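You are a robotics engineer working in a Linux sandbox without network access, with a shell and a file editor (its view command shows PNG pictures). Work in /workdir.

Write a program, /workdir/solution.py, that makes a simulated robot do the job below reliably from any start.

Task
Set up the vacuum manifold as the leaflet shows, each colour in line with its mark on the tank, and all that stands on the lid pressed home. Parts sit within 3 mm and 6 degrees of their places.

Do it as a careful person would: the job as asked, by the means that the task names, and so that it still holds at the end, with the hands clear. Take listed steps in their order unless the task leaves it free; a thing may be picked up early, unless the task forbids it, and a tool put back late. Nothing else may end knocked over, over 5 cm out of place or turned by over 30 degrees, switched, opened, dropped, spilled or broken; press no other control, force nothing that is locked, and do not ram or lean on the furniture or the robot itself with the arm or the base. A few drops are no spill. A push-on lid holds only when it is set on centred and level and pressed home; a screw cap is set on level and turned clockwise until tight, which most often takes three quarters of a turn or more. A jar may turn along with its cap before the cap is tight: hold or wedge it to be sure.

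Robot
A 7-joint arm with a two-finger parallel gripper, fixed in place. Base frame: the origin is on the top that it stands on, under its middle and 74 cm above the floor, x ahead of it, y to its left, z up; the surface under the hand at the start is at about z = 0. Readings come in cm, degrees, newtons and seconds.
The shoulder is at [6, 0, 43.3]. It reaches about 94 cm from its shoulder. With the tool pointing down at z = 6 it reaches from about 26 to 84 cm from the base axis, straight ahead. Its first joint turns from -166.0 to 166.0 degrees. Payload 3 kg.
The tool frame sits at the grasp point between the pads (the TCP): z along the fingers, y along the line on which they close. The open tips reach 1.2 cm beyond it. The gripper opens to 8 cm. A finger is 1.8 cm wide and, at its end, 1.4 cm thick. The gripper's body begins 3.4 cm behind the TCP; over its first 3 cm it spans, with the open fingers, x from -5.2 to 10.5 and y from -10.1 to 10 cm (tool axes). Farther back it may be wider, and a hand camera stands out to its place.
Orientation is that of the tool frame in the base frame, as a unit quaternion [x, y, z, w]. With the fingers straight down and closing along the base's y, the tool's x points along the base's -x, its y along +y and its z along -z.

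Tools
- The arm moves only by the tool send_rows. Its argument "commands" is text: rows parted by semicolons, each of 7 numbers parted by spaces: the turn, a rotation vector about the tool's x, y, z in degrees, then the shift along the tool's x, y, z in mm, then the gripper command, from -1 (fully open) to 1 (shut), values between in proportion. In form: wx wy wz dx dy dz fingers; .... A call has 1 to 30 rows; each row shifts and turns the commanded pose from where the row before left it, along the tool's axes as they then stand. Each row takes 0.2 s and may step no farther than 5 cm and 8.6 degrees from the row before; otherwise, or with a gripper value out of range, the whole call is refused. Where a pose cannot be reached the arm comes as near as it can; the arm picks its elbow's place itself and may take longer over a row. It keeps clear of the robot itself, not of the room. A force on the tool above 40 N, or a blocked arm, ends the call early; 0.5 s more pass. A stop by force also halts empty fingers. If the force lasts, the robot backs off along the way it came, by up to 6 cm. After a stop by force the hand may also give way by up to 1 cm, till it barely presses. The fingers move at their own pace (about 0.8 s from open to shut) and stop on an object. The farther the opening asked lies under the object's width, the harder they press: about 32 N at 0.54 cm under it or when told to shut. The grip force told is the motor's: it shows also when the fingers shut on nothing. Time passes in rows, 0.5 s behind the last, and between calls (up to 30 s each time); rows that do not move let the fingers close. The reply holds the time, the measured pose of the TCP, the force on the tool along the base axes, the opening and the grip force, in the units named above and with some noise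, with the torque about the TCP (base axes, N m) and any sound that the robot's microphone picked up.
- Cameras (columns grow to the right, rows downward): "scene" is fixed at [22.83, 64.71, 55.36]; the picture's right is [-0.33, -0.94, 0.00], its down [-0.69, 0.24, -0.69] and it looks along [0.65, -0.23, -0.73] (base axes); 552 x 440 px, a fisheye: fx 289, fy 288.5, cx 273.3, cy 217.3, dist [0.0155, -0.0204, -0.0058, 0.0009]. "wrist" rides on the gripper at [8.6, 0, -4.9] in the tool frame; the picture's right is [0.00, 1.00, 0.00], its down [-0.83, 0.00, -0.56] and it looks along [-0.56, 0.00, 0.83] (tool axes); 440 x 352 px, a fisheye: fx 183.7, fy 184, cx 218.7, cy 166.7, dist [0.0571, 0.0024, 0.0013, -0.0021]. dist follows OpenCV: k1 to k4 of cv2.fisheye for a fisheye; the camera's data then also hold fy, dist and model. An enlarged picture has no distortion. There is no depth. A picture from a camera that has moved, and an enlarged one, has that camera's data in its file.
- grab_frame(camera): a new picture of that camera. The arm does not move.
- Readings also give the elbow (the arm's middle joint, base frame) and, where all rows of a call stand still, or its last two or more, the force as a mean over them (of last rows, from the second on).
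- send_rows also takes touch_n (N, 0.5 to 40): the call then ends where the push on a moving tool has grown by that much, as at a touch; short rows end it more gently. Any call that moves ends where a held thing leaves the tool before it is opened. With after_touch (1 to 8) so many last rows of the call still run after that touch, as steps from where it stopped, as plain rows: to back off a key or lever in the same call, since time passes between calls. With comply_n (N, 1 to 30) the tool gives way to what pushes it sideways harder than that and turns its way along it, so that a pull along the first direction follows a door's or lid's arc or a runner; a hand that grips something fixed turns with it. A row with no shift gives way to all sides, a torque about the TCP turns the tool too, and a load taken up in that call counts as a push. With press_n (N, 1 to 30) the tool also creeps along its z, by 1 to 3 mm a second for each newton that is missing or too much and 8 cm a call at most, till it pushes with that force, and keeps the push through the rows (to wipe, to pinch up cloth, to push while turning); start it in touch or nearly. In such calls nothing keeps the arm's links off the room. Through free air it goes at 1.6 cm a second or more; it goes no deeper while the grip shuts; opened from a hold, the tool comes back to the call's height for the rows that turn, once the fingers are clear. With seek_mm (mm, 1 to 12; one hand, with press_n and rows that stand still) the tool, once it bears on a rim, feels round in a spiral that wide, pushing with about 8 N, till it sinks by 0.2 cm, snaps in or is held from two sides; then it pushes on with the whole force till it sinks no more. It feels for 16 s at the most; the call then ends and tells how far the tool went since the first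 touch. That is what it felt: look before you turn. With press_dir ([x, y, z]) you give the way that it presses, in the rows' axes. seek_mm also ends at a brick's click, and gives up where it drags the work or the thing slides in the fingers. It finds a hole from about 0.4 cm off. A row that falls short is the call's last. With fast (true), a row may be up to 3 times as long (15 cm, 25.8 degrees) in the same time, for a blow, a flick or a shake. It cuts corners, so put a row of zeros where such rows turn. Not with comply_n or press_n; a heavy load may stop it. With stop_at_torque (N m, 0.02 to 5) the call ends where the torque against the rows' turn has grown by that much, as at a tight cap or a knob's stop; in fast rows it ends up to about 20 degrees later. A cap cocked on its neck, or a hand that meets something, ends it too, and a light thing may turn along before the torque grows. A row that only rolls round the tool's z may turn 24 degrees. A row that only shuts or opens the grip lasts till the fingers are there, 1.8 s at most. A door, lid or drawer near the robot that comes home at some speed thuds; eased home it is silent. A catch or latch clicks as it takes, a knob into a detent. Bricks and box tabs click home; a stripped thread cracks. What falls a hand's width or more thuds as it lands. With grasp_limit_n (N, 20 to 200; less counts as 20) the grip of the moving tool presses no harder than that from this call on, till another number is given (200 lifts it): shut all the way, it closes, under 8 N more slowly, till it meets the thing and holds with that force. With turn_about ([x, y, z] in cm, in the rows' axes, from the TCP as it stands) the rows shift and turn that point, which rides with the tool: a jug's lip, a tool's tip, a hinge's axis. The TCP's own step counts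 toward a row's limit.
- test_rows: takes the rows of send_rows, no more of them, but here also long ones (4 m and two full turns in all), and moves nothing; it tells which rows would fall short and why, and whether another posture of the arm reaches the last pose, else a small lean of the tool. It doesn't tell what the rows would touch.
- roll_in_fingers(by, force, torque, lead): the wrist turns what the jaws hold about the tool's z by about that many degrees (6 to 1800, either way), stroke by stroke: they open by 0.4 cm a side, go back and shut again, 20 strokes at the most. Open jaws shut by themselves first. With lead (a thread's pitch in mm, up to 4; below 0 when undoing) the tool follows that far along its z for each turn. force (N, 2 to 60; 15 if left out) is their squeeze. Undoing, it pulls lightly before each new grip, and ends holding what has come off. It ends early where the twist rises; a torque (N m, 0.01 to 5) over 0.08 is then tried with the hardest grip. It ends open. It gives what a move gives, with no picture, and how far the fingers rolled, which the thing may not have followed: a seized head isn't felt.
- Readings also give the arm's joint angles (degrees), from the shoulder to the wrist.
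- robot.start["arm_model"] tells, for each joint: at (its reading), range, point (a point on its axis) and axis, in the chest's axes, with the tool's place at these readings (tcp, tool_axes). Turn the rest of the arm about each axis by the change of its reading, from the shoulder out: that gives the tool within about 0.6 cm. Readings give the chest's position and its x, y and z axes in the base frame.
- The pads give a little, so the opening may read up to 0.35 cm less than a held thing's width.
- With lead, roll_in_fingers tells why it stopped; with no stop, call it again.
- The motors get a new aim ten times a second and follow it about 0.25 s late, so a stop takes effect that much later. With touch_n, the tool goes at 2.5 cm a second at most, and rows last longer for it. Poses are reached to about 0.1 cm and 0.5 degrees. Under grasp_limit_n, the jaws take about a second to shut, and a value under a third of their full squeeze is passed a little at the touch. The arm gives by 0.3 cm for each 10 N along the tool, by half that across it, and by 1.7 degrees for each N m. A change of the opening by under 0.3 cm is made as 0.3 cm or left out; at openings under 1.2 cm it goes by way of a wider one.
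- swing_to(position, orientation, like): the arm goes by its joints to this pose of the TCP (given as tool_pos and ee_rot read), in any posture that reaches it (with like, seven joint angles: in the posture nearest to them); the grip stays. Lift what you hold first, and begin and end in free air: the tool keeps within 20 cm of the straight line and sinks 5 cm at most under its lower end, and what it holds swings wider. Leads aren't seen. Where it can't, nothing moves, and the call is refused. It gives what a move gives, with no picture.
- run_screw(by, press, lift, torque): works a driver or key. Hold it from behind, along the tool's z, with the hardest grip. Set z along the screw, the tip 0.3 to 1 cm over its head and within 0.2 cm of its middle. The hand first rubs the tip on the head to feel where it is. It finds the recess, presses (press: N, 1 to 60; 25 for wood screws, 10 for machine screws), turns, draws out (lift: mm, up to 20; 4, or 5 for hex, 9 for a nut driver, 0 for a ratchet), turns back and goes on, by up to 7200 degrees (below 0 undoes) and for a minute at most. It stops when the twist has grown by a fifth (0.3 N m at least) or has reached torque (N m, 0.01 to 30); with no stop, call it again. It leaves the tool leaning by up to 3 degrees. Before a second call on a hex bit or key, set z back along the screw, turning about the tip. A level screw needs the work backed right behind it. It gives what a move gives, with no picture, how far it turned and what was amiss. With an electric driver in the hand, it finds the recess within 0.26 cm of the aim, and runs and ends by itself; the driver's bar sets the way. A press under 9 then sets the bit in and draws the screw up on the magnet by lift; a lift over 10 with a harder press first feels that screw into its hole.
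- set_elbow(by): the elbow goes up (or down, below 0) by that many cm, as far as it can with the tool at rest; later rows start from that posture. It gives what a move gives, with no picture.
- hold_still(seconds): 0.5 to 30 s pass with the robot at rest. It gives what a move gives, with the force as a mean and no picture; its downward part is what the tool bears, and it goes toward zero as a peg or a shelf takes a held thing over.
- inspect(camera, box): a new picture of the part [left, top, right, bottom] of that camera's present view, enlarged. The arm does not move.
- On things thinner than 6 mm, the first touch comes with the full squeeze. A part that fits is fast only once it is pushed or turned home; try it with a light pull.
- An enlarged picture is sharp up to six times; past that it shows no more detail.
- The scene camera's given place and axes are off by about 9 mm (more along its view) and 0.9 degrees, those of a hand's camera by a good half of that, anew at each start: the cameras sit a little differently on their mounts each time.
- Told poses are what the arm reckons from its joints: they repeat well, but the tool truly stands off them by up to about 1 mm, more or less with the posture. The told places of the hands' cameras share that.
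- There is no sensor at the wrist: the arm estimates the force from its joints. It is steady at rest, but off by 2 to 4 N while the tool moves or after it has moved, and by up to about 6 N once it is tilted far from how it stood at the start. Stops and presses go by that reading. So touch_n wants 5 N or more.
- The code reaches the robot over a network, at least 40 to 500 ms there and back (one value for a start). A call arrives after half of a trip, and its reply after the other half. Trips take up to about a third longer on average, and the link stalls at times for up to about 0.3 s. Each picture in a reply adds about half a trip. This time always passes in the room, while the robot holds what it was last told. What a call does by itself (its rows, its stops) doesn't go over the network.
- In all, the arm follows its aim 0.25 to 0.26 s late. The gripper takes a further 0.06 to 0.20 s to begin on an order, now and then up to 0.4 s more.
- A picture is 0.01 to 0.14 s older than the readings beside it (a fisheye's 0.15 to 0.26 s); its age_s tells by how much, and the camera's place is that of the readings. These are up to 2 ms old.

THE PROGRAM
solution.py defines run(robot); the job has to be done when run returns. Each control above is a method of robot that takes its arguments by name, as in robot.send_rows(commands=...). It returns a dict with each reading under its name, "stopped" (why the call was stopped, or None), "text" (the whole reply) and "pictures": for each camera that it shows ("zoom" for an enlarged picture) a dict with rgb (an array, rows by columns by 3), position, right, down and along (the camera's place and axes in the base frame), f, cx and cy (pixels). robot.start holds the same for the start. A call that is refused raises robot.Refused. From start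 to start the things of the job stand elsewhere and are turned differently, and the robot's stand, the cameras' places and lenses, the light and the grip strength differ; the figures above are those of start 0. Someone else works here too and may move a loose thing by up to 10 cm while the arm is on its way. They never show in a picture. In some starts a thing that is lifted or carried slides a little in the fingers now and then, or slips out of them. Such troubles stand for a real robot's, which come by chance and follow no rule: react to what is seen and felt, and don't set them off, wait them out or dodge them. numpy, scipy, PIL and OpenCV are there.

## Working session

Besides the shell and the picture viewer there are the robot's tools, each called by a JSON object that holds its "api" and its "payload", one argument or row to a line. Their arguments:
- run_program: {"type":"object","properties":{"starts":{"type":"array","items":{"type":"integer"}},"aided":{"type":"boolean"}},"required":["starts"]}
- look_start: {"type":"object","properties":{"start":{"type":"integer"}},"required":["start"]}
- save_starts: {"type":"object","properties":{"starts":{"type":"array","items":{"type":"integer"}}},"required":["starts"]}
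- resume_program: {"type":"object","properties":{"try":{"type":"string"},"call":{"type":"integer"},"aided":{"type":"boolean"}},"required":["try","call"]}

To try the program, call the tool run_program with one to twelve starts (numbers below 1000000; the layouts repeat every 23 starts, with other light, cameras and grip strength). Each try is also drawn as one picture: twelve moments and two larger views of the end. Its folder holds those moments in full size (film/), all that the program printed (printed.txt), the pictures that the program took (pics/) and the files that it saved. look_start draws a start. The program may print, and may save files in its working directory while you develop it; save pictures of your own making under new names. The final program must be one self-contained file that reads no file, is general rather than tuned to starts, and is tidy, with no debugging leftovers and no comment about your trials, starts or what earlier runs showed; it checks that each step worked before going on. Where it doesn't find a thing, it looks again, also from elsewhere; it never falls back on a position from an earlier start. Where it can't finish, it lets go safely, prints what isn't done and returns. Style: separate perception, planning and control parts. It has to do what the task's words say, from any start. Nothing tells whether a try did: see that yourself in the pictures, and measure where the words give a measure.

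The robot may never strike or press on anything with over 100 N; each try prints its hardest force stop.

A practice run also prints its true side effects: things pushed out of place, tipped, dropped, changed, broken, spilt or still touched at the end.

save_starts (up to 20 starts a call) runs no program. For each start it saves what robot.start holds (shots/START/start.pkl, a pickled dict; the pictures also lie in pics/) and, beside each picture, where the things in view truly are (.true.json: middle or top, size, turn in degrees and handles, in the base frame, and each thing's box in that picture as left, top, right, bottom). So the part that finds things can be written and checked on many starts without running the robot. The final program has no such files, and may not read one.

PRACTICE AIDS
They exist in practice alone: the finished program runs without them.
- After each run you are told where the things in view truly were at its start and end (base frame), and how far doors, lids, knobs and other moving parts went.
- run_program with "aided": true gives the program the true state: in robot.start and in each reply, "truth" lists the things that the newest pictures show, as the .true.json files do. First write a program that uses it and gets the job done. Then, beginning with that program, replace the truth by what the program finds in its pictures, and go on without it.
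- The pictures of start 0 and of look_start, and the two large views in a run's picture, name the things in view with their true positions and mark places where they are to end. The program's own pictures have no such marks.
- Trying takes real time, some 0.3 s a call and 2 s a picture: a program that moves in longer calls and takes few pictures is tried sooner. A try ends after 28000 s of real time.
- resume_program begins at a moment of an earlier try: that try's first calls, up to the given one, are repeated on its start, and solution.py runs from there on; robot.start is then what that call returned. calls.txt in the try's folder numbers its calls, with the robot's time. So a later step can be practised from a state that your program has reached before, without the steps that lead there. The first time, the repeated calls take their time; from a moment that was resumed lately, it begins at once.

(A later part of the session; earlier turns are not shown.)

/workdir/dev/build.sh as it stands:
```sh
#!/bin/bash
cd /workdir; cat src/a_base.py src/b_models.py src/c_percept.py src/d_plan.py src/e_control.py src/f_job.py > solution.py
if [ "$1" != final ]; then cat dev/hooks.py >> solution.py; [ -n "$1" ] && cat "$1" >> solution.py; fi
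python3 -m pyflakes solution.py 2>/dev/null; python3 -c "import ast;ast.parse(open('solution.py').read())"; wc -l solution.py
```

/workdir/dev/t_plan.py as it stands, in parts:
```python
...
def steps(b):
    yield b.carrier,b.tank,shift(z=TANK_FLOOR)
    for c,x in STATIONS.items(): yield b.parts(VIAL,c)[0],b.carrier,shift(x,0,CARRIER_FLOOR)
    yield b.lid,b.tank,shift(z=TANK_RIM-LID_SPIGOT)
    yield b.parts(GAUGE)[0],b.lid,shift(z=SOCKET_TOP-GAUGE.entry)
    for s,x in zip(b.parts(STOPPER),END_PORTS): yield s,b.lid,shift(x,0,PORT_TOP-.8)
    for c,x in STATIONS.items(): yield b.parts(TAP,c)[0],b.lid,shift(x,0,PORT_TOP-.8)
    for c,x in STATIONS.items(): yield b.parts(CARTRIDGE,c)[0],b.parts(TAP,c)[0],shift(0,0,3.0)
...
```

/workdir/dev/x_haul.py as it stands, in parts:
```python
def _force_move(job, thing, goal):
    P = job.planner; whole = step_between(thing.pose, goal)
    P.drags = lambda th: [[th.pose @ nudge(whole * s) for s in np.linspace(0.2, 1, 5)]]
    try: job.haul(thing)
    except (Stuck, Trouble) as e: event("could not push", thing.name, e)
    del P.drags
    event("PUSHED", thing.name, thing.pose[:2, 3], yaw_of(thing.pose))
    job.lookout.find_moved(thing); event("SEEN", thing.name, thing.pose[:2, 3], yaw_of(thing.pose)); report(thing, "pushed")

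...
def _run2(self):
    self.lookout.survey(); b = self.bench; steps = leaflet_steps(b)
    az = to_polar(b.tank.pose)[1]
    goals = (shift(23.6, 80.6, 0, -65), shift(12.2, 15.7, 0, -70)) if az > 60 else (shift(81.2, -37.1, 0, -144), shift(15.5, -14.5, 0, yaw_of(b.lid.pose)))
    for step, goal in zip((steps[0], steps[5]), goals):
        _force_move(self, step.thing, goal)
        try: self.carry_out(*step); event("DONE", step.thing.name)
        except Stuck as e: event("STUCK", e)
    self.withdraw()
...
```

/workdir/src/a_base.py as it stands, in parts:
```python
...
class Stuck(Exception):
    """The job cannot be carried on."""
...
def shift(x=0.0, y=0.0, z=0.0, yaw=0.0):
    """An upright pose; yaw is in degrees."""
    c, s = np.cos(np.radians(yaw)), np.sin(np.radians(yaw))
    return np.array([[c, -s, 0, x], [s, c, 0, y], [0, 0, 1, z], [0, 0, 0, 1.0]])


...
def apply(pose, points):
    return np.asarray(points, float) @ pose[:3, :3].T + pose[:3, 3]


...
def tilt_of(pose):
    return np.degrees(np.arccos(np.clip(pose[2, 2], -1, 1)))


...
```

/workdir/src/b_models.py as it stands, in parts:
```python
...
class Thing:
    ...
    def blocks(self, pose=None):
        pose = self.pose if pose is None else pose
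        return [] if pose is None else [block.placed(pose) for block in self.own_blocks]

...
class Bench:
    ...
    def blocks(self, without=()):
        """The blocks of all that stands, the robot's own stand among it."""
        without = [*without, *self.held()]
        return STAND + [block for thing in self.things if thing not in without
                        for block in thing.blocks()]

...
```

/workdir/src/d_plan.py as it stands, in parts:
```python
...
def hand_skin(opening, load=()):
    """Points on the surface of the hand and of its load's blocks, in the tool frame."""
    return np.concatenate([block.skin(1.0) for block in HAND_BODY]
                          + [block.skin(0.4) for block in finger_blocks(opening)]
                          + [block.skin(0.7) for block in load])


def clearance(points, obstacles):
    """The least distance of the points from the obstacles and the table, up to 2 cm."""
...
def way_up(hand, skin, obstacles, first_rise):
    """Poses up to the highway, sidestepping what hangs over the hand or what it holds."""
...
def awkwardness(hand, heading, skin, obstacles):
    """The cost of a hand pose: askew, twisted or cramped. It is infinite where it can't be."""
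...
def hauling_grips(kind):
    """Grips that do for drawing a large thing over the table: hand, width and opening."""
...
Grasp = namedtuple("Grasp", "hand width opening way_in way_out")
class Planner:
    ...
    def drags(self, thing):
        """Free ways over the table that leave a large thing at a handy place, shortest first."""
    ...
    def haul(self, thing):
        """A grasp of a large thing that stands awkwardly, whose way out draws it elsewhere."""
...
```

{"api": "run_program", "payload": {
  "starts": [15,7],
  "aided": true
}}

```text
start 15: the program ran to its end; ended at 182 s after 80 calls; force stops 0; side effects: none; picture: runs/047_start15/film.png
truly, at the start (base frame, cm): manifold tank middle [19.0, 52.5, 4.3], turned -97.0 degrees; vial carrier middle [18.4, 81.1, 3.2], turned -65.0 degrees; manifold lid middle [20.3, 21.3, 1.9], turned -68.0 degrees; red vial middle [3.5, 64.0, 3.3], turned -63.0 degrees; yellow vial middle [-1.0, 72.9, 3.3], turned -63.0 degrees; green vial middle [5.8, 59.6, 3.3], turned -63.0 degrees; blue vial middle [1.2, 68.5, 3.3], turned -63.0 degrees; red tap middle [-3.9, 65.8, 2.9], turned -63.0 degrees; red cartridge middle [7.0, 32.1, 4.3], turned -74.0 degrees; yellow tap middle [0.6, 56.9, 2.9], turned -63.0 degrees; yellow cartridge middle [4.3, 41.7, 4.3], turned -74.0 degrees; green tap middle [-6.2, 70.3, 2.9], turned -63.0 degrees; green cartridge middle [5.6, 36.9, 4.3], turned -74.0 degrees; blue tap middle [-1.6, 61.4, 2.9], turned -63.0 degrees; blue cartridge middle [2.9, 46.6, 4.3], turned -74.0 degrees; black stopper middle [-2.4, 45.1, 2.3], turned -74.0 degrees
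truly, at the end (base frame, cm): manifold tank middle [19.0, 52.5, 4.3], turned -97.0 degrees; vial carrier middle [19.2, 53.5, 4.4], turned -96.0 degrees; manifold lid middle [19.1, 53.6, 9.9], turned -97.0 degrees; red vial middle [3.5, 64.0, 3.3], turned -63.0 degrees; yellow vial middle [-1.0, 72.9, 3.3], turned -63.0 degrees; green vial middle [5.8, 59.6, 3.3], turned -63.0 degrees; blue vial middle [1.2, 68.5, 3.3], turned -63.0 degrees; red tap middle [-3.9, 65.8, 2.9], turned -63.0 degrees; red cartridge middle [7.0, 32.1, 4.3], turned -74.0 degrees; yellow tap middle [0.6, 56.9, 2.9], turned -63.0 degrees; yellow cartridge middle [4.3, 41.7, 4.3], turned -74.0 degrees; green tap middle [-6.2, 70.3, 2.9], turned -63.0 degrees; green cartridge middle [5.6, 36.9, 4.3], turned -74.0 degrees; blue tap middle [-1.6, 61.4, 2.9], turned -63.0 degrees; blue cartridge middle [2.9, 46.6, 4.3], turned -74.0 degrees; black stopper middle [-2.4, 45.1, 2.3], turned -74.0 degrees
snaps 0 events 13

start 7: the program ran to its end; ended at 168 s after 84 calls; force stops 0; side effects: none; picture: runs/047_start7/film.png
truly, at the start (base frame, cm): manifold tank middle [51.7, -19.4, 4.3], turned 161.0 degrees; vial carrier middle [80.6, -27.8, 3.2], turned -144.0 degrees; manifold lid middle [21.4, -18.6, 1.9], turned -148.0 degrees; red vial middle [70.3, -4.1, 3.3], turned -168.0 degrees; yellow vial middle [80.1, -2.0, 3.3], turned -168.0 degrees; green vial middle [65.4, -5.1, 3.3], turned -168.0 degrees; blue vial middle [75.2, -3.0, 3.3], turned -168.0 degrees; red tap middle [74.0, 2.6, 2.9], turned -168.0 degrees; red cartridge middle [28.4, -4.7, 4.3], turned -171.0 degrees; yellow tap middle [64.2, 0.5, 2.9], turned -168.0 degrees; yellow cartridge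 middle [38.2, -3.1, 4.3], turned -171.0 degrees; green tap middle [78.9, 3.7, 2.9], turned -168.0 degrees; green cartridge middle [33.3, -3.9, 4.3], turned -171.0 degrees; blue tap middle [69.1, 1.6, 2.9], turned -168.0 degrees; blue cartridge middle [43.2, -2.3, 4.3], turned -171.0 degrees; black stopper middle [42.3, 3.2, 2.3], turned -171.0 degrees
truly, at the end (base frame, cm): manifold tank middle [51.7, -19.4, 4.3], turned 161.0 degrees; vial carrier middle [52.7, -19.7, 4.4], turned 161.0 degrees; manifold lid middle [52.9, -19.7, 9.9], turned 161.0 degrees; red vial middle [70.3, -4.1, 3.3], turned -168.0 degrees; yellow vial middle [80.1, -2.0, 3.3], turned -168.0 degrees; green vial middle [65.4, -5.1, 3.3], turned -168.0 degrees; blue vial middle [75.2, -3.0, 3.3], turned -168.0 degrees; red tap middle [74.0, 2.6, 2.9], turned -168.0 degrees; red cartridge middle [28.4, -4.7, 4.3], turned -171.0 degrees; yellow tap middle [64.2, 0.5, 2.9], turned -168.0 degrees; yellow cartridge middle [38.2, -3.1, 4.3], turned -171.0 degrees; green tap middle [78.9, 3.7, 2.9], turned -168.0 degrees; green cartridge middle [33.3, -3.9, 4.3], turned -171.0 degrees; blue tap middle [69.1, 1.6, 2.9], turned -168.0 degrees; blue cartridge middle [43.2, -2.3, 4.3], turned -171.0 degrees; black stopper middle [42.3, 3.2, 2.3], turned -171.0 degrees
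snaps 0 events 12
```

```bash
cd /workdir; cat runs/047_start15/events.txt runs/047_start7/events.txt | cut -c1-200
```

```text
20 HAUL carrier x 6 head 180 [ 77.16  78.83   3.2  -35.94  -0.  ] [ 5.19 -0.53]
24 grip (5.9, 6.8) 5.79 True
26 PUSHED carrier [23.7  80.43] -64.82699930312585
30 SEEN carrier [23.64 80.54] -64.657769474152
30 HAUL carrier x 6 head 180 [ 77.79  74.94   3.2  -40.4   -0.  ] [-3.62 -1.71]
35 grip (5.9, 6.8) 5.78 True
42 grip (1.3, 1.3) 1.39 True
56 DONE carrier
56 could not push lid there is no free way to the lid
56 PUSHED lid [20.38 21.41] -67.86699798758517
60 SEEN lid [20.33 21.39] -67.81301936771055
64 grip (2.44, 2.4399999999999995) 2.55 True
78 DONE lid
21 could not push carrier there is no free way to the carrier
21 PUSHED carrier [ 80.71 -27.66] -144.30625899989178
24 SEEN carrier [ 80.69 -27.7 ] -144.29164582055313
29 grip (1.3, 1.3) 1.39 True
43 DONE carrier
43 HAUL lid x 10 head 30 [ 24.84 -73.94   3.38  44.37 -14.  ] [-5.88  4.11]
49 grip (1.1, 1.0999999999999999) 1.22 True
51 PUSHED lid [ 15.4  -14.63] -148.60192002395777
56 SEEN lid [ 15.43 -14.74] -149.7316365235393
60 Trying again, because the lid is not where it was.
68 grip (2.44, 2.4399999999999995) 2.56 True
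82 DONE lid
```

```bash
cd /workdir; grep -E "^\[(5[6-9]|6[0-8]) " runs/047_start7/log.txt | cut -c1-170; python3 - <<'E'
s=open('/workdir/dev/x_haul.py').read()
s=s.replace('''    try: job.haul(thing)
''','''    others = job.bench.blocks([thing]); drag = P.drags(thing)[0]
    def plan(th):
        opts = []
        for in_thing, width, opening in hauling_grips(th.kind):
            skin = hand_skin(opening); hand, *way = [p @ in_thing for p in (th.pose, *drag)]
            c = 180 - tilt_of(hand) + sum(awkwardness(p, 0, skin, others) for p in (way[-1], hand, way[2]))
            if c < np.inf and clearance(apply(hand, skin), th.blocks()) > 0.1: opts.append((c, in_thing, width, opening, skin, hand, way))
        for c, in_thing, width, opening, skin, hand, way in sorted(opts, key=lambda o: o[0]):
            if w := way_up(hand, skin, others + th.blocks(), 2.0): return Grasp(in_thing, width, opening, w[::-1] + [hand], way)
        raise Stuck("no push")
    P.haul = plan
    try: job.haul(thing)
''').replace("    del P.drags\n","    del P.drags, P.haul\n")
s=s.replace("        _force_move(self, step.thing, goal)","        if az > 60 and step is steps[0]: continue\n        _force_move(self, step.thing, goal)")
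s=s.replace("shift(81.2, -37.1, 0, -144), shift(15.5, -14.5,","shift(81.2, -37.1, 0, -144), shift(13.0, -13.5,")
open('/workdir/dev/x_haul.py','w').write(s)
E
dev/build.sh dev/x_haul.py; ls runs/047_start7/pics | grep zoom.png | tr '\n' ' '
```

```text
[56 96]    fit candidates lid sup 0.85 n 226 [-0.11  0.07 -0.01  0.   -0.    0.01]
[56 96] EVENT SEEN lid [ 15.43 -14.74] -149.7316365235393
[56 96]    TRUE pushed lid [-0.08  0.01 -0.03] yaw -0.3 tilt 0/0.0
[56 96] GRASP lid [ 17.5  -57.38   3.54 -27.65 -24.  ] ways 18 18
[58 104]    fit locate lid sup 0.77 n 201 [-0.03  0.09 -0.1  -0.    0.   -0.07]
[59 109]       ~  ['stopped in row 19: TOUCH'] [15.45, -14.76, 3.44] F [1.4, 2.1, 4.4] op 3.63
[60 110] PRINT Trying again, because the lid is not where it was.
[64 116]    fit candidates lid sup 0.84 n 225 [-0.11  0.07 -0.01  0.   -0.   -0.06]
[64 116] GRASP lid [ 17.5  -57.36   3.54 -27.65 -24.  ] ways 18 18
[66 124]    fit locate lid sup 0.78 n 201 [ 0.01  0.11 -0.09 -0.    0.   -0.09]
[68 130] EVENT grip (2.44, 2.4399999999999995) 2.56 True
2310 solution.py
004_zoom.png 007_zoom.png 009_zoom.png 012_zoom.png 017_zoom.png 020_zoom.png 024_zoom.png 025_zoom.png 028_zoom.png 033_zoom.png 041_zoom.png 042_zoom.png 044_zoom.png 046_zoom.png 053_zoom.png 059_zoom.png 071_zoom.png 074_zoom.png 082_zoom.png 085_zoom.png 093_zoom.png 094_zoom.png 097_zoom.png 099_zoom.png 105_zoom.png 
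```

{"api": "run_program", "payload": {
  "starts": [15,7],
  "aided": true
}}

```text
start 15: the program ran to its end; ended at 110 s after 44 calls; force stops 0; side effects: none; picture: runs/048_start15/film.png
truly, at the start (base frame, cm): manifold tank middle [19.0, 52.5, 4.3], turned -97.0 degrees; vial carrier middle [18.4, 81.1, 3.2], turned -65.0 degrees; manifold lid middle [20.3, 21.3, 1.9], turned -68.0 degrees; red vial middle [3.5, 64.0, 3.3], turned -63.0 degrees; yellow vial middle [-1.0, 72.9, 3.3], turned -63.0 degrees; green vial middle [5.8, 59.6, 3.3], turned -63.0 degrees; blue vial middle [1.2, 68.5, 3.3], turned -63.0 degrees; red tap middle [-3.9, 65.8, 2.9], turned -63.0 degrees; red cartridge middle [7.0, 32.1, 4.3], turned -74.0 degrees; yellow tap middle [0.6, 56.9, 2.9], turned -63.0 degrees; yellow cartridge middle [4.3, 41.7, 4.3], turned -74.0 degrees; green tap middle [-6.2, 70.3, 2.9], turned -63.0 degrees; green cartridge middle [5.6, 36.9, 4.3], turned -74.0 degrees; blue tap middle [-1.6, 61.4, 2.9], turned -63.0 degrees; blue cartridge middle [2.9, 46.6, 4.3], turned -74.0 degrees; black stopper middle [-2.4, 45.1, 2.3], turned -74.0 degrees
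truly, at the end (base frame, cm): manifold tank middle [19.0, 52.5, 4.3], turned -97.0 degrees; vial carrier middle [18.4, 81.1, 3.2], turned -65.0 degrees; manifold lid middle [19.0, 53.5, 9.9], turned -97.0 degrees; red vial middle [3.5, 64.0, 3.3], turned -63.0 degrees; yellow vial middle [-1.0, 72.9, 3.3], turned -63.0 degrees; green vial middle [5.8, 59.6, 3.3], turned -63.0 degrees; blue vial middle [1.2, 68.5, 3.3], turned -63.0 degrees; red tap middle [-3.9, 65.8, 2.9], turned -63.0 degrees; red cartridge middle [7.0, 32.1, 4.3], turned -74.0 degrees; yellow tap middle [0.6, 56.9, 2.9], turned -63.0 degrees; yellow cartridge middle [4.3, 41.7, 4.3], turned -74.0 degrees; green tap middle [-6.2, 70.3, 2.9], turned -63.0 degrees; green cartridge middle [5.6, 36.9, 4.3], turned -74.0 degrees; blue tap middle [-1.6, 61.4, 2.9], turned -63.0 degrees; blue cartridge middle [2.9, 46.6, 4.3], turned -74.0 degrees; black stopper middle [-2.4, 45.1, 2.3], turned -74.0 degrees
snaps 0 events 5

start 7: the program ran to its end; ended at 309 s after 139 calls; force stops 0; side effects: none; picture: runs/048_start7/film.png
truly, at the start (base frame, cm): manifold tank middle [51.7, -19.4, 4.3], turned 161.0 degrees; vial carrier middle [80.6, -27.8, 3.2], turned -144.0 degrees; manifold lid middle [21.4, -18.6, 1.9], turned -148.0 degrees; red vial middle [70.3, -4.1, 3.3], turned -168.0 degrees; yellow vial middle [80.1, -2.0, 3.3], turned -168.0 degrees; green vial middle [65.4, -5.1, 3.3], turned -168.0 degrees; blue vial middle [75.2, -3.0, 3.3], turned -168.0 degrees; red tap middle [74.0, 2.6, 2.9], turned -168.0 degrees; red cartridge middle [28.4, -4.7, 4.3], turned -171.0 degrees; yellow tap middle [64.2, 0.5, 2.9], turned -168.0 degrees; yellow cartridge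 middle [38.2, -3.1, 4.3], turned -171.0 degrees; green tap middle [78.9, 3.7, 2.9], turned -168.0 degrees; green cartridge middle [33.3, -3.9, 4.3], turned -171.0 degrees; blue tap middle [69.1, 1.6, 2.9], turned -168.0 degrees; blue cartridge middle [43.2, -2.3, 4.3], turned -171.0 degrees; black stopper middle [42.3, 3.2, 2.3], turned -171.0 degrees
truly, at the end (base frame, cm): manifold tank middle [51.7, -19.4, 4.3], turned 161.0 degrees; vial carrier middle [52.7, -19.7, 4.4], turned 161.0 degrees; manifold lid middle [13.6, -14.8, 1.9], turned -156.0 degrees; red vial middle [70.3, -4.1, 3.3], turned -168.0 degrees; yellow vial middle [80.1, -2.0, 3.3], turned -168.0 degrees; green vial middle [65.4, -5.1, 3.3], turned -168.0 degrees; blue vial middle [75.2, -3.0, 3.3], turned -168.0 degrees; red tap middle [74.0, 2.6, 2.9], turned -168.0 degrees; red cartridge middle [28.4, -4.7, 4.3], turned -171.0 degrees; yellow tap middle [64.2, 0.5, 2.9], turned -168.0 degrees; yellow cartridge middle [38.2, -3.1, 4.3], turned -171.0 degrees; green tap middle [78.9, 3.7, 2.9], turned -168.0 degrees; green cartridge middle [33.3, -3.9, 4.3], turned -171.0 degrees; blue tap middle [69.1, 1.6, 2.9], turned -168.0 degrees; blue cartridge middle [43.2, -2.3, 4.3], turned -171.0 degrees; black stopper middle [42.3, 3.2, 2.3], turned -171.0 degrees
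snaps 0 events 19
```

```bash
cd /workdir; cat runs/048_start15/events.txt runs/048_start7/events.txt | cut -c1-200; grep -h "fit locate lid" runs/048_start15/log.txt runs/048_start7/log.txt | cut -c1-130
```

```text
20 could not push lid no push
20 PUSHED lid [20.24 21.36] -68.15297685159338
23 SEEN lid [20.28 21.4 ] -68.10597217854668
27 grip (2.44, 2.4399999999999995) 2.55 True
42 DONE lid
25 grip (2.2, 2.2) 2.19 True
27 PUSHED carrier [ 81.12 -37.29] -144.23606639871988
32 SEEN carrier [ 81.2  -37.19] -143.85478086025654
32 HAUL carrier x 0 head 90 [ 83.89 -26.31   6.2   27.54  28.  ] [-4.72  6.46]
38 grip (2.2, 2.2) 2.19 True
46 grip (1.3, 1.3) 1.39 True
61 DONE carrier
66 grip (1.1, 1.0999999999999999) 1.22 True
68 PUSHED lid [ 12.92 -13.6 ] -148.39340502137082
73 SEEN lid [ 13.57 -14.74] -156.13328377660707
78 Trying again, because the lid is not where it was.
86 Trying again, because the lid is not where it was.
95 Trying again, because the lid is not where it was.
103 Trying again, because the lid is not where it was.
111 Trying again, because the lid is not where it was.
119 Trying again, because the lid is not where it was.
128 Trying again, because the lid is not where it was.
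137 Trying again, because the lid is not where it was.
137 STUCK the lid could not be put in its place
[25 52]    fit locate lid sup 0.75 n 170 [ 0.07  0.07 -0.03 -0.    0.   -0.01]
[64 120]    fit locate lid sup 0.80 n 226 [ 0.05 -0.04 -0.03 -0.   -0.   -0.07]
[76 150]    fit locate lid sup 0.79 n 158 [ 0.02  0.08 -0.1  -0.    0.   -0.11]
[84 170]    fit locate lid sup 0.80 n 161 [ 0.    0.06 -0.09 -0.    0.   -0.12]
[93 192]    fit locate lid sup 0.77 n 154 [ 0.03  0.07 -0.1  -0.    0.   -0.12]
[101 213]    fit locate lid sup 0.78 n 156 [ 0.01  0.08 -0.09 -0.    0.   -0.13]
[109 234]    fit locate lid sup 0.77 n 155 [-0.01  0.1  -0.1  -0.    0.   -0.1 ]
[117 254]    fit locate lid sup 0.79 n 161 [ 0.01  0.08 -0.08 -0.    0.   -0.13]
[126 276]    fit locate lid sup 0.80 n 161 [-0.01  0.1  -0.1  -0.    0.   -0.1 ]
[135 298]    fit locate lid sup 0.79 n 160 [ 0.03  0.06 -0.08 -0.    0.   -0.12]
```

```bash
cd /workdir; ls; wc -l src/*.py; cat dev/build.sh; cat dev/x_haul.py
```

```text
dev
pics
runs
shots
solution.py
src
src_old
src_old10
src_old2
src_old3
src_old4
src_old5
src_old6
src_old7
src_old8
src_old9
start0
v
   170 src/a_base.py
   390 src/b_models.py
   316 src/c_percept.py
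   439 src/d_plan.py
   152 src/e_control.py
   617 src/f_job.py
  2084 total
#!/bin/bash
cd /workdir; cat src/a_base.py src/b_models.py src/c_percept.py src/d_plan.py src/e_control.py src/f_job.py > solution.py
if [ "$1" != final ]; then cat dev/hooks.py >> solution.py; [ -n "$1" ] && cat "$1" >> solution.py; fi
python3 -m pyflakes solution.py 2>/dev/null; python3 -c "import ast;ast.parse(open('solution.py').read())"; wc -l solution.py


def _force_move(job, thing, goal):
    P = job.planner; whole = step_between(thing.pose, goal)
    P.drags = lambda th: [[th.pose @ nudge(whole * s) for s in np.linspace(0.2, 1, 5)]]
    others = job.bench.blocks([thing]); drag = P.drags(thing)[0]
    def plan(th):
        opts = []
        for in_thing, width, opening in hauling_grips(th.kind):
            skin = hand_skin(opening); hand, *way = [p @ in_thing for p in (th.pose, *drag)]
            c = 180 - tilt_of(hand) + sum(awkwardness(p, 0, skin, others) for p in (way[-1], hand, way[2]))
            if c < np.inf and clearance(apply(hand, skin), th.blocks()) > 0.1: opts.append((c, in_thing, width, opening, skin, hand, way))
        for c, in_thing, width, opening, skin, hand, way in sorted(opts, key=lambda o: o[0]):
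            if w := way_up(hand, skin, others + th.blocks(), 2.0): return Grasp(in_thing, width, opening, w[::-1] + [hand], way)
        raise Stuck("no push")
    P.haul = plan
    try: job.haul(thing)
    except (Stuck, Trouble) as e: event("could not push", thing.name, e)
    del P.drags, P.haul
    event("PUSHED", thing.name, thing.pose[:2, 3], yaw_of(thing.pose))
    job.lookout.find_moved(thing); event("SEEN", thing.name, thing.pose[:2, 3], yaw_of(thing.pose)); report(thing, "pushed")

@wrap(Planner, "haul")
def _(old, self, thing):
    g = old(self, thing); event("HAUL", thing.name, "x %.0f head %.0f" % (g.hand[0, 3], heading_of(g.hand)), to_polar(g.way_in[-1]), (g.way_out[-1] - g.way_in[-1])[:2, 3]); return g

@wrap(Arm, "grip")
def _(old, self, *a):
    r = old(self, *a); event("grip", a, self.opening, r); return r

def _run2(self):
    self.lookout.survey(); b = self.bench; steps = leaflet_steps(b)
    az = to_polar(b.tank.pose)[1]
    goals = (shift(23.6, 80.6, 0, -65), shift(12.2, 15.7, 0, -70)) if az > 60 else (shift(81.2, -37.1, 0, -144), shift(13.0, -13.5, 0, yaw_of(b.lid.pose)))
    for step, goal in zip((steps[0], steps[5]), goals):
        if az > 60 and step is steps[0]: continue
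        _force_move(self, step.thing, goal)
        try: self.carry_out(*step); event("DONE", step.thing.name)
        except Stuck as e: event("STUCK", e)
    self.withdraw()
Job.run = _run2
```

```bash
cd /workdir; cat src/d_plan.py
```

```text
# ======================================================================================
# Planning
# ======================================================================================

HIGHWAY, SWING_HEIGHTS = 27.0, (36.0, 33.0, 30.0)
EASY_RADII = (40.0, 64.0)
OPENING_TO_TAKE, OPENING_TO_LEAVE = 1.2, 0.55
# Where a small part feels for its seat: along the pads, where they don't centre it.
PROBES = (0.0, 0.17, -0.17, 0.34, -0.34)


def joints_for(hand):
    """The joint angles for a pose with the elbow straight above the reach, or None."""
    twists = np.radians(np.arange(JOINT_RANGES[6, 0], JOINT_RANGES[6, 1], 1.0))
    fingers = hand[:3, 2]
    offsets = np.outer(np.sin(twists), hand[:3, 1]) - np.outer(np.cos(twists), hand[:3, 0])
    x, y, z = (hand[:3, 3] - HAND_LENGTH * fingers - WRIST_OFFSET * offsets
               - [*SHOULDER, SHOULDER_HEIGHT]).T
    upper, lower = np.hypot(ARM_LENGTHS, ELBOW_OFFSET)
    kinks = np.arctan2(ELBOW_OFFSET, ARM_LENGTHS)
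    bend = np.arccos(np.clip((x * x + y * y + z * z - upper ** 2 - lower ** 2)
                             / (2 * upper * lower), -1, 1))
    azimuth, elbow = np.arctan2(y, x), bend + kinks.sum()
    shoulder = (np.arctan2(np.hypot(x, y), z) - kinks[0]
                - np.arctan2(lower * np.sin(bend), upper + lower * np.cos(bend)))
    pitch = shoulder + elbow
    forearm = np.c_[np.sin(pitch) * np.cos(azimuth), np.sin(pitch) * np.sin(azimuth), np.cos(pitch)]
    across, hinge = np.c_[-np.sin(azimuth), np.cos(azimuth), 0 * x], np.cross(offsets, fingers)
    roll = np.arctan2((np.cross(across, hinge) * forearm).sum(1), (across * hinge).sum(1))
    wrist = np.arctan2((forearm * offsets).sum(1), forearm @ fingers)
    joints = np.degrees(np.c_[azimuth, shoulder, 0 * x, elbow, roll, wrist, twists])
    square = np.diff(np.sign((forearm * hinge).sum(1)), append=np.nan)
    joints = joints[(np.abs(square) > 0)
                    & ((joints > JOINT_RANGES[:, 0]) & (joints < JOINT_RANGES[:, 1])).all(1)]
    return joints[np.abs(joints[:, 4]).argmin()] if len(joints) else None


def reachable(hand):
    return joints_for(hand) is not None


def hand_skin(opening, load=()):
    """Points on the surface of the hand and of its load's blocks, in the tool frame."""
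    return np.concatenate([block.skin(1.0) for block in HAND_BODY]
                          + [block.skin(0.4) for block in finger_blocks(opening)]
                          + [block.skin(0.7) for block in load])


def clearance(points, obstacles):
    """The least distance of the points from the obstacles and the table, up to 2 cm."""
    points = np.asfortranarray(points)
    low, high = points.min(0), points.max(0)
    least = min(2.0, low[2])
    for block in obstacles:
        centre = block.pose[:3, 3]
        if np.linalg.norm(centre - np.clip(centre, low, high)) < np.linalg.norm(block.half) + least:
            least = min(least, block.distance(points).min())
    return least


def route(start, goal):
    """Poses from a high pose to where the arm has room to turn, and from there to the goal."""
    stops = [to_polar(pose) for pose in (start, start, goal, goal)]
    if np.abs(stops[0] - stops[3])[[1, 3, 4]].max() < 15:
        stops[1:3] = [stops[0]] * 2
    else:
        for stop in stops[1:3]:
            stop[0] = np.clip(stop[0], *EASY_RADII)
    legs = []
    for first, second in itertools.pairwise(stops):
        count = int(np.ceil(np.linalg.norm((second - first) / [4, 3.5, 4, 8, 8]) - 0.01))
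        legs.append([from_polar(*stop) for stop in np.linspace(first, second, count + 1)[1:]])
    return legs[0], (legs[1] + legs[2])[:-1] + [goal]


def way_round_mast(hand, elbow):
    """If the arm lies behind the stand's mast: poses that fold it up and bring it round."""
    start = to_polar(hand)
    if start[1] < 100 or elbow[0] > -10:
        return []
    stops = [start, (55, 172, 50, 90, 0), (12, 175, 90, 45, 75), (12, 70, 90, 0, 75),
             (46, 70, 50, 0, 0)]
    return [from_polar(*stop) for first, second in itertools.pairwise(stops)
            for stop in np.linspace(first, second, 16)[1:]]


def straightened(poses):
    """The poses without those that lie on the straight way between their neighbours."""
    kept = poses[:1]
    for pose, after in itertools.pairwise(poses[1:]):
        part, whole = step_between(kept[-1], pose), step_between(kept[-1], after)
        share = np.clip(part @ whole / (whole @ whole + 1e-12), 0, 1)
        if np.linalg.norm(part - share * whole) > 0.01:
            kept.append(pose)
    return kept + poses[-1:]


def overhang(points):
    """How far the points reach in under the plate of the robot's stand."""
    x, y, z = apply(invert(STAND_PLATE.pose), points).T
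    depth = np.minimum(STAND_PLATE.half[0] - np.abs(x), STAND_PLATE.half[1] - np.abs(y)) + 0.7
    return depth[z < 0].max(initial=0.0)


def way_up(hand, skin, obstacles, first_rise):
    """Poses up to the highway, sidestepping what hangs over the hand or what it holds."""
    start = raised(hand, first_rise)
    if not reachable(start):
        return None
    frontier = [(0, 0, (0, 0, 0, 0), [start], clearance(apply(start, skin), obstacles))]
    seen = set()
    moves = [(0, 0, 1, 0), (1, 0, 0, 0), (0, 1, 0, 0), (0, -1, 0, 0), (0, 0, 0, 1),
             (0, 0, 0, -1), (-1, 0, 0, 0)]
    radius, azimuth, z, twist, lean = to_polar(start)
    rest = invert(from_polar(radius, azimuth, z, twist, lean)) @ start
    while frontier and len(seen) < 400:
        _, sidesteps, cell, poses, room = heapq.heappop(frontier)
        if cell in seen:
            continue
        seen.add(cell)
        if any(cell):
            outward, sideways, up, turn = cell
            pose = from_polar(radius + 1.5 * outward, azimuth + 86 * sideways / radius,
                              min(z + 2 * up, HIGHWAY), twist + 8 * turn, lean) @ rest
            needed, room = min(0.7, room - 0.05), clearance(apply(pose, skin), obstacles)
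            if room < max(needed, 0.1) or not reachable(pose):
                continue
            poses = poses + [pose]
        if poses[-1][2, 3] > HIGHWAY - 0.01:
            return poses
        to_go = 2 * overhang(apply(poses[-1], skin)) + 1e-6 * len(seen)
        for move in moves:
            after, cost = tuple(np.add(cell, move)), sidesteps + 1 - move[2]
            heapq.heappush(frontier, (cost + to_go - 1.5 * after[2], cost, after, poses, room))
    return None


def wrist_is_free(hand, joints, obstacles):
    """Whether the wrist keeps off the things. If nearly straight, it may lie any way round."""
    turns = joints[6] + np.arange(0, 360, 30 if abs(joints[5]) < 20 else 360)
    points = np.array([apply(hand @ shift(yaw=-turn), [WRIST_OFFSET, 0, -HAND_LENGTH])
                       for turn in turns])
    return points[:, 2].min() > WRIST_RADIUS and all(
        block in STAND or block.distance(points).min() > WRIST_RADIUS for block in obstacles)


def awkwardness(hand, heading, skin, obstacles):
    """The cost of a hand pose: askew, twisted or cramped. It is infinite where it can't be."""
    joints = joints_for(hand)
    room = 0 if joints is None else clearance(apply(hand, skin), obstacles)
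    if room < 0.1 or tilt_of(hand) < 165 and not wrist_is_free(hand, joints, obstacles):
        return np.inf
    folded = max(0.0, joints[3] - 162) + max(0.0, -10 - joints[5])
    return (0.05 * abs(wrapped(2 * heading)) + 0.02 * abs(joints[6]) + 0.05 * abs(joints[4])
            + folded + 60 * max(0.0, 0.7 - room))


def is_slanted(hand):
    """Whether the fingers are nearer to level than to pointing down."""
    return bool(tilt_of(hand) < 135)


def has_way_in(hand):
    """Whether the arm reaches the pose on the highway over this one."""
    return reachable(at_height(hand, HIGHWAY))


def aloft(hand):
    """A pose above the highway that the arm reaches, to swing from or to; else the pose itself."""
    poses = [at_height(hand, z) for z in SWING_HEIGHTS if z > hand[2, 3]]
    return next(filter(reachable, poses), hand)


def views_for(hand):
    """Poses on the highway from which the camera may see where the hand is to go."""
    steps = itertools.product((0, -8, 8), (0, -8, -16)) if is_slanted(hand) else [(0, 0)]
    views = [at_height(hand @ shift(0, aside, back), HIGHWAY) for aside, back in steps]
    return views[:1] + list(filter(reachable, views[1:]))


def opening_to_leave(kind):
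    """The opening at which the fingers come off a seated thing without catching on it."""
    return kind.width + kind.flange + OPENING_TO_LEAVE


def lowest_grip(lean):
    """The height of the TCP over a level top at which the leaning fingers just clear it."""
    return np.abs(shift(yaw=lean)[0, :2]) @ [FINGER_TIP, 0.9] + 0.2


def grips(thing):
    """The leans at which a thing can be held, each with its headings and the TCP's place."""
    kind = thing.kind
    if not thing.toppled:
        headings = range(0, 360, 180 if kind is CARRIER else 15)
        return [(lean, headings, [0, 0, kind.grip + abs(lean) * kind.lean_rise])
                for lean in range(-40, 29, 4)]
    resting, options = invert(thing.resting_frame()) @ thing.pose, []
    heights = kind.height - 0.4, kind.height / 1.5
    for lean, along in itertools.product(range(-100, 101, 5), heights):
        from_plumb = tilt_of(resting) - abs(lean)
        rise = lowest_grip(from_plumb) - apply(resting, [0, 0, along])[2]
        if abs(from_plumb) < 50 and along > 2.0 + (kind is TAP):
            options.append((lean, [180 * (lean < 0)], [-1.05 * max(rise, 0), 0, along]))
    return options


def loose_grips(part):
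    """Grips from above, at any angle, that do for moving a toppled part aside.

    Each has its cost, the hand in the part's resting frame, an opening that clears the part
    wherever its lever is, and the hand to let go with. By then the pads may have turned the
    part; one that stood on its head is tipped, so that it falls on its side.
    """
    kind, resting = part.kind, invert(part.resting_frame()) @ part.pose
    on_head = bool(tilt_of(resting) > 140)
    turned = [block for yaw in range(0, 360, 90) for block in part.blocks(resting @ shift(yaw=yaw))]
    body = np.concatenate([[resting[:3, 3]], *(block.skin(0.4) for block in turned)])
    for along, heading, lean in itertools.product((1.0, kind.height / 2, kind.height - 0.4),
                                                  range(0, 360, 15), range(-30, 31, 15)):
        x, y, z = apply(resting, [0, 0, along])
        point, askew = [x, y, max(z + 0.3, lowest_grip(lean))], wrapped(2 * heading) / 2
        hand = hand_pose(point, heading, lean)
        inside = apply(invert(hand), body)
        inside = inside[(np.abs(inside[:, 0]) < 1.15) & (inside[:, 2] < FINGER_TIP + 0.3)]
        opening = 2 * np.abs(inside[:, 1]).max() + OPENING_TO_TAKE
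        last = hand_pose(point, heading - askew * (on_head or abs(askew) < 50), lean)
        if on_head:
            last = nudge([0, 0, kind.width / 2, 0, -45, 0]) @ last
        if opening < 8 and inside[:, 2].min() > -3:
            yield (abs(lean) + 5 * opening + abs(askew) / 4 + 3 * abs(along - kind.height / 2),
                   hand, opening, last)


def hauling_grips(kind):
    """Grips that do for drawing a large thing over the table: hand, width and opening."""
    for lean, heading in itertools.product(range(-42, 43, 7), range(0, 360, 30)):
        if kind is LID:
            for x in (*END_PORTS, *STATIONS.values()):
                hand = hand_pose([x, 0, LID_TOP + lowest_grip(lean)], heading, lean)
                yield hand, PORT_WIDTH, PORT_WIDTH + OPENING_TO_TAKE
        elif heading % 90 == 0:
            width = HANDLE_LENGTH if heading % 180 else kind.width
            yield hand_pose([0, 0, kind.grip], heading, lean), width, width + OPENING_TO_TAKE
            for x in () if heading % 180 else (-9, 9, -6, 6):
                yield hand_pose([x, 0, CARRIER_TOP], heading, lean), CARRIER_WIDTH, 8.0


def is_handy(kind, pose):
    """Whether a large thing that stands there is clear of the stand and in reach, with a margin."""
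    radius, azimuth = to_polar(pose)[:2]
    farther = shift(*apply(shift(yaw=azimuth), [0.8, 0, 0])) @ pose
    level_with_plate = at_height(pose, STAND_PLATE.pose[2, 3])[None, :3, 3]
    return radius > 23 and STAND_PLATE.distance(level_with_plate)[0] > 5.5 and any(
        reachable(farther @ hand_pose([0, 0, kind.grip], heading, lean))
        for lean, heading in itertools.product((0, 12), (0, 180)))


# hand: the tool's pose in the thing's frame; width: of what the pads meet; opening: on the way
# in; way_in: from the highway down to the grasp; way_out: from the grasp on, with the thing.
Grasp = namedtuple("Grasp", "hand width opening way_in way_out")


class Planner:
    """Chooses grasps, and ways to and from them, that the arm reaches and that are free."""

    def __init__(self, bench):
        self.bench = bench
        self.barred = []  # poses at which the hand has failed to take a toppled part

    def way_out(self, hand, opening):
        """Poses from wherever the hand is up to the highway, with what it holds."""
        load = [block for thing in self.bench.held() for block in thing.blocks(thing.seat)]
        return (way_up(hand, hand_skin(opening, load), self.bench.blocks(), 1.0)
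                or [at_height(hand, HIGHWAY)])

    def placing(self, thing, in_thing, target, keyed):
        """What it costs to bring a thing held so to the target, and the target's best turn."""
        skin = hand_skin(opening_to_leave(thing.kind), [HAND_NECK] * is_slanted(in_thing))
        obstacles = [*self.bench.blocks(self.bench.family(thing)),
                     BEHIND_TANK.placed(self.bench.tank.pose)]
        options = []
        for heading in ([heading_of(in_thing)] if keyed else range(0, 360, 15)):
            turned = target @ shift(yaw=heading - heading_of(in_thing))
            hand = turned @ in_thing
            if has_way_in(hand):
                options.append((awkwardness(hand, heading, skin, obstacles), turned))
        return min(options, key=lambda option: option[0], default=(np.inf, None))

    @staticmethod
    def keyings(kind):
        """A thing that can be turned on its seat may, if need be, be set down askew."""
        return (True, False) if kind in POINTERS else (kind.keyed,)

    def place(self, thing, target):
        """The target, turned so that the hand can bring the thing that it holds to it."""
        for keyed in self.keyings(thing.kind):
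            cost, turned = self.placing(thing, invert(thing.seat), target, keyed)
            if cost < np.inf:
                return turned
        raise Stuck(f"the {thing.name} cannot be brought to its place")

    def round_about(self, thing):
        """What the hand has to keep off when it takes a thing."""
        return (self.bench.blocks(self.bench.family(thing))
                + [BEHIND_TANK.placed(self.bench.tank.pose)] * thing.toppled)

    def holds(self, thing, target, keyed):
        """The tool's poses in the thing's frame that suit its place and the target, best first."""
        skin = hand_skin(thing.kind.width + OPENING_TO_TAKE, [HAND_NECK] * thing.toppled)
        others, options = self.round_about(thing), []
        for lean, headings, point in grips(thing):
            to_place = None
            for heading in headings:
                in_thing = hand_pose(point, heading, lean)
                cost = abs(lean) + awkwardness(thing.pose @ in_thing, heading, skin, others)
                if cost < np.inf and (keyed or to_place is None):
                    to_place = self.placing(thing, in_thing, target, keyed)[0]
                if cost < np.inf and to_place < np.inf:
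                    options.append((cost + to_place, in_thing))
        return [in_thing for _, in_thing in sorted(options, key=lambda option: option[0])]

    def approach(self, thing, in_thing, opening):
        """The grasp with its ways in and out, or None if they are not free."""
        kind, hand, others = thing.kind, thing.pose @ in_thing, self.round_about(thing)
        if any((np.abs(step_between(old, hand)) < [1, 1, 1, 20, 20, 20]).all()
               for old in self.barred):
            return None
        way_in = way_up(hand, hand_skin(opening), others + thing.blocks(),
                        kind.height - kind.grip + 2)
        way_out = way_in and way_up(hand, hand_skin(kind.width, thing.blocks(invert(in_thing))),
                                    others, thing.depth() + 0.8)
        return way_out and Grasp(in_thing, kind.width, opening, way_in[::-1] + [hand], way_out)

    def grasp(self, thing, target):
        """The most upright grasp that takes the thing from its place to the target, or None."""
        for keyed in self.keyings(thing.kind):
            for in_thing in self.holds(thing, target, keyed)[:40]:
                if grasp := self.approach(thing, in_thing, thing.kind.width + OPENING_TO_TAKE):
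                    return grasp
        return None

    def spots(self, part, target):
        """Resting frames from which a lying part can be taken to the target, best first."""
        lying = make_part(part.kind, part.colour)
        on_lever = part.kind is TAP and 100 < tilt_of(part.pose) < 140
        lying.put(at_rest(part.kind, 111 if on_lever else 90))
        lying.toppled, holds, options = True, [], []
        for lean, headings, point in grips(lying):
            in_part = hand_pose(point, *headings, lean)
            holds.append((abs(lean) + self.placing(part, in_part, target, False)[0],
                          lying.pose @ in_part))
        skin = hand_skin(part.kind.width + OPENING_TO_TAKE, [HAND_NECK])
        holds = [hold for hold in holds if clearance(apply(hold[1], skin), []) > 0.15]
        places, others = self.bench.open_places([part])[:16], self.round_about(part)
        for (cost, hand), (rank, place), yaw in itertools.product(
                sorted(holds, key=lambda hold: hold[0])[:4], enumerate(places), range(0, 360, 30)):
            spot = shift(*place, 0, yaw)
            cost += rank + sum(awkwardness(spot @ shift(yaw=turn) @ hand, 0, skin, others)
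                               for turn in (-12, 12)) / 2
            if cost < np.inf and has_way_in(spot @ hand):
                options.append((cost, spot))
        return [spot for _, spot in sorted(options, key=lambda option: option[0])]

    def relay(self, part, target):
        """A grasp of a part that lies awkwardly, and the hand's pose to lay it down better."""
        others, frame, options = self.round_about(part), part.resting_frame(), []
        for cost, hand, opening, settled in loose_grips(part):
            skin = hand_skin(opening, [HAND_NECK])
            cost += awkwardness(frame @ hand, 0, skin, others)
            if cost < np.inf:
                options.append((cost, invert(part.pose) @ frame @ hand, opening, skin, settled))
        spots = self.spots(part, target)[:30]
        for _, in_part, opening, skin, settled in sorted(options, key=lambda option: option[0]):
            grasp = self.approach(part, in_part, opening)
            for end in (spot @ settled for spot in spots if grasp):
                if awkwardness(end, 0, skin, others) < np.inf and has_way_in(end):
                    return grasp, end
        raise Stuck(f"there is no free way to the {part.name}")

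    def drags(self, thing):
        """Free ways over the table that leave a large thing at a handy place, shortest first."""
        others = [*self.bench.blocks([thing]), BEHIND_TANK.placed(self.bench.tank.pose)]
        sole = thing.own_blocks[0].skin(1.0) * [1, 1, 0] + [0, 0, 1.5]
        needed = min(0.5, clearance(apply(thing.pose, sole), others) - 0.05)
        span = range(-16, 17, 2)
        moves = [np.array(move) for move in itertools.product(span, span, [0], range(-45, 46, 15))
                 if any(move)]
        for move in sorted(moves, key=lambda move: np.hypot(*move[:2]) + abs(move[3]) / 8):
            way = [thing.pose @ shift(*share * move) for share in np.linspace(0.2, 1, 5)]
            if (cv2.pointPolygonTest(self.bench.border, way[-1][:2, 3], True) > 2
                    and is_handy(thing.kind, way[-1])):
                rooms = [clearance(apply(pose, sole), others) for pose in way]
                if min(rooms) > needed and rooms[-1] > 1.0:
                    yield way

    def haul(self, thing):
        """A grasp of a large thing that stands awkwardly, whose way out draws it elsewhere."""
        others, options = self.bench.blocks([thing]), []
        for in_thing, width, opening in hauling_grips(thing.kind):
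            hand, skin = thing.pose @ in_thing, hand_skin(opening)
            cost = 180 - tilt_of(hand) + awkwardness(hand, heading_of(in_thing), skin, others)
            if cost < np.inf and clearance(apply(hand, skin), thing.blocks()) > 0.1:
                options.append((cost, in_thing, width, opening, skin))
        options = sorted(options, key=lambda option: option[0])[:20]
        for drag in itertools.islice(self.drags(thing), 60):
            for _, in_thing, width, opening, skin in options:
                hand, *way = [pose @ in_thing for pose in (thing.pose, *drag)]
                if all(awkwardness(pose, 0, skin, others) < np.inf for pose in way):
                    if way_in := way_up(hand, skin, others + thing.blocks(), 2.0):
                        return Grasp(in_thing, width, opening, way_in[::-1] + [hand], way)
        raise Stuck(f"there is no free way to the {thing.name}")

    def upright(self, thing, height, opening, turn=0.0):
        """The hand on a seated thing's axis, in its frame, with room to turn by an angle."""
        def cost(heading):
            return sum(awkwardness(thing.pose @ hand_pose([0, 0, height], end), end + askew,
                                   skin, others) for end in (heading, heading + turn))

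        skin, askew = hand_skin(opening), yaw_of(thing.seat)
        others = self.bench.blocks(self.bench.family(thing))
        heading = min(np.arange(0, 360, 15) - turn / 2 - askew, key=cost)
        if cost(heading) == np.inf:
            raise Stuck(f"the hand has no room over the {thing.name}")
        return hand_pose([0, 0, height], heading)


def overhead(point, heading, back=0.0):
    """A pose on the highway, turned to about that heading, its camera so far behind a point."""
    radius, azimuth = to_polar(shift(*point))[:2]
    to_middle = shift(yaw=azimuth)[:2, 0] * np.sign(np.mean(EASY_RADII) - radius)
    for turn, by in sorted(itertools.product(range(-180, 180, 20), (0, 3, 6, 9, 12)),
                           key=lambda option: abs(option[0]) + 8 * option[1]):
        pose = hand_pose([*point[:2] + by * to_middle, HIGHWAY], heading + turn)
        if reachable(pose @ shift(x=back - CAMERA_OFFSET)):
            return pose @ shift(x=back - CAMERA_OFFSET)
    raise Trouble("the camera cannot be brought over the place")
```

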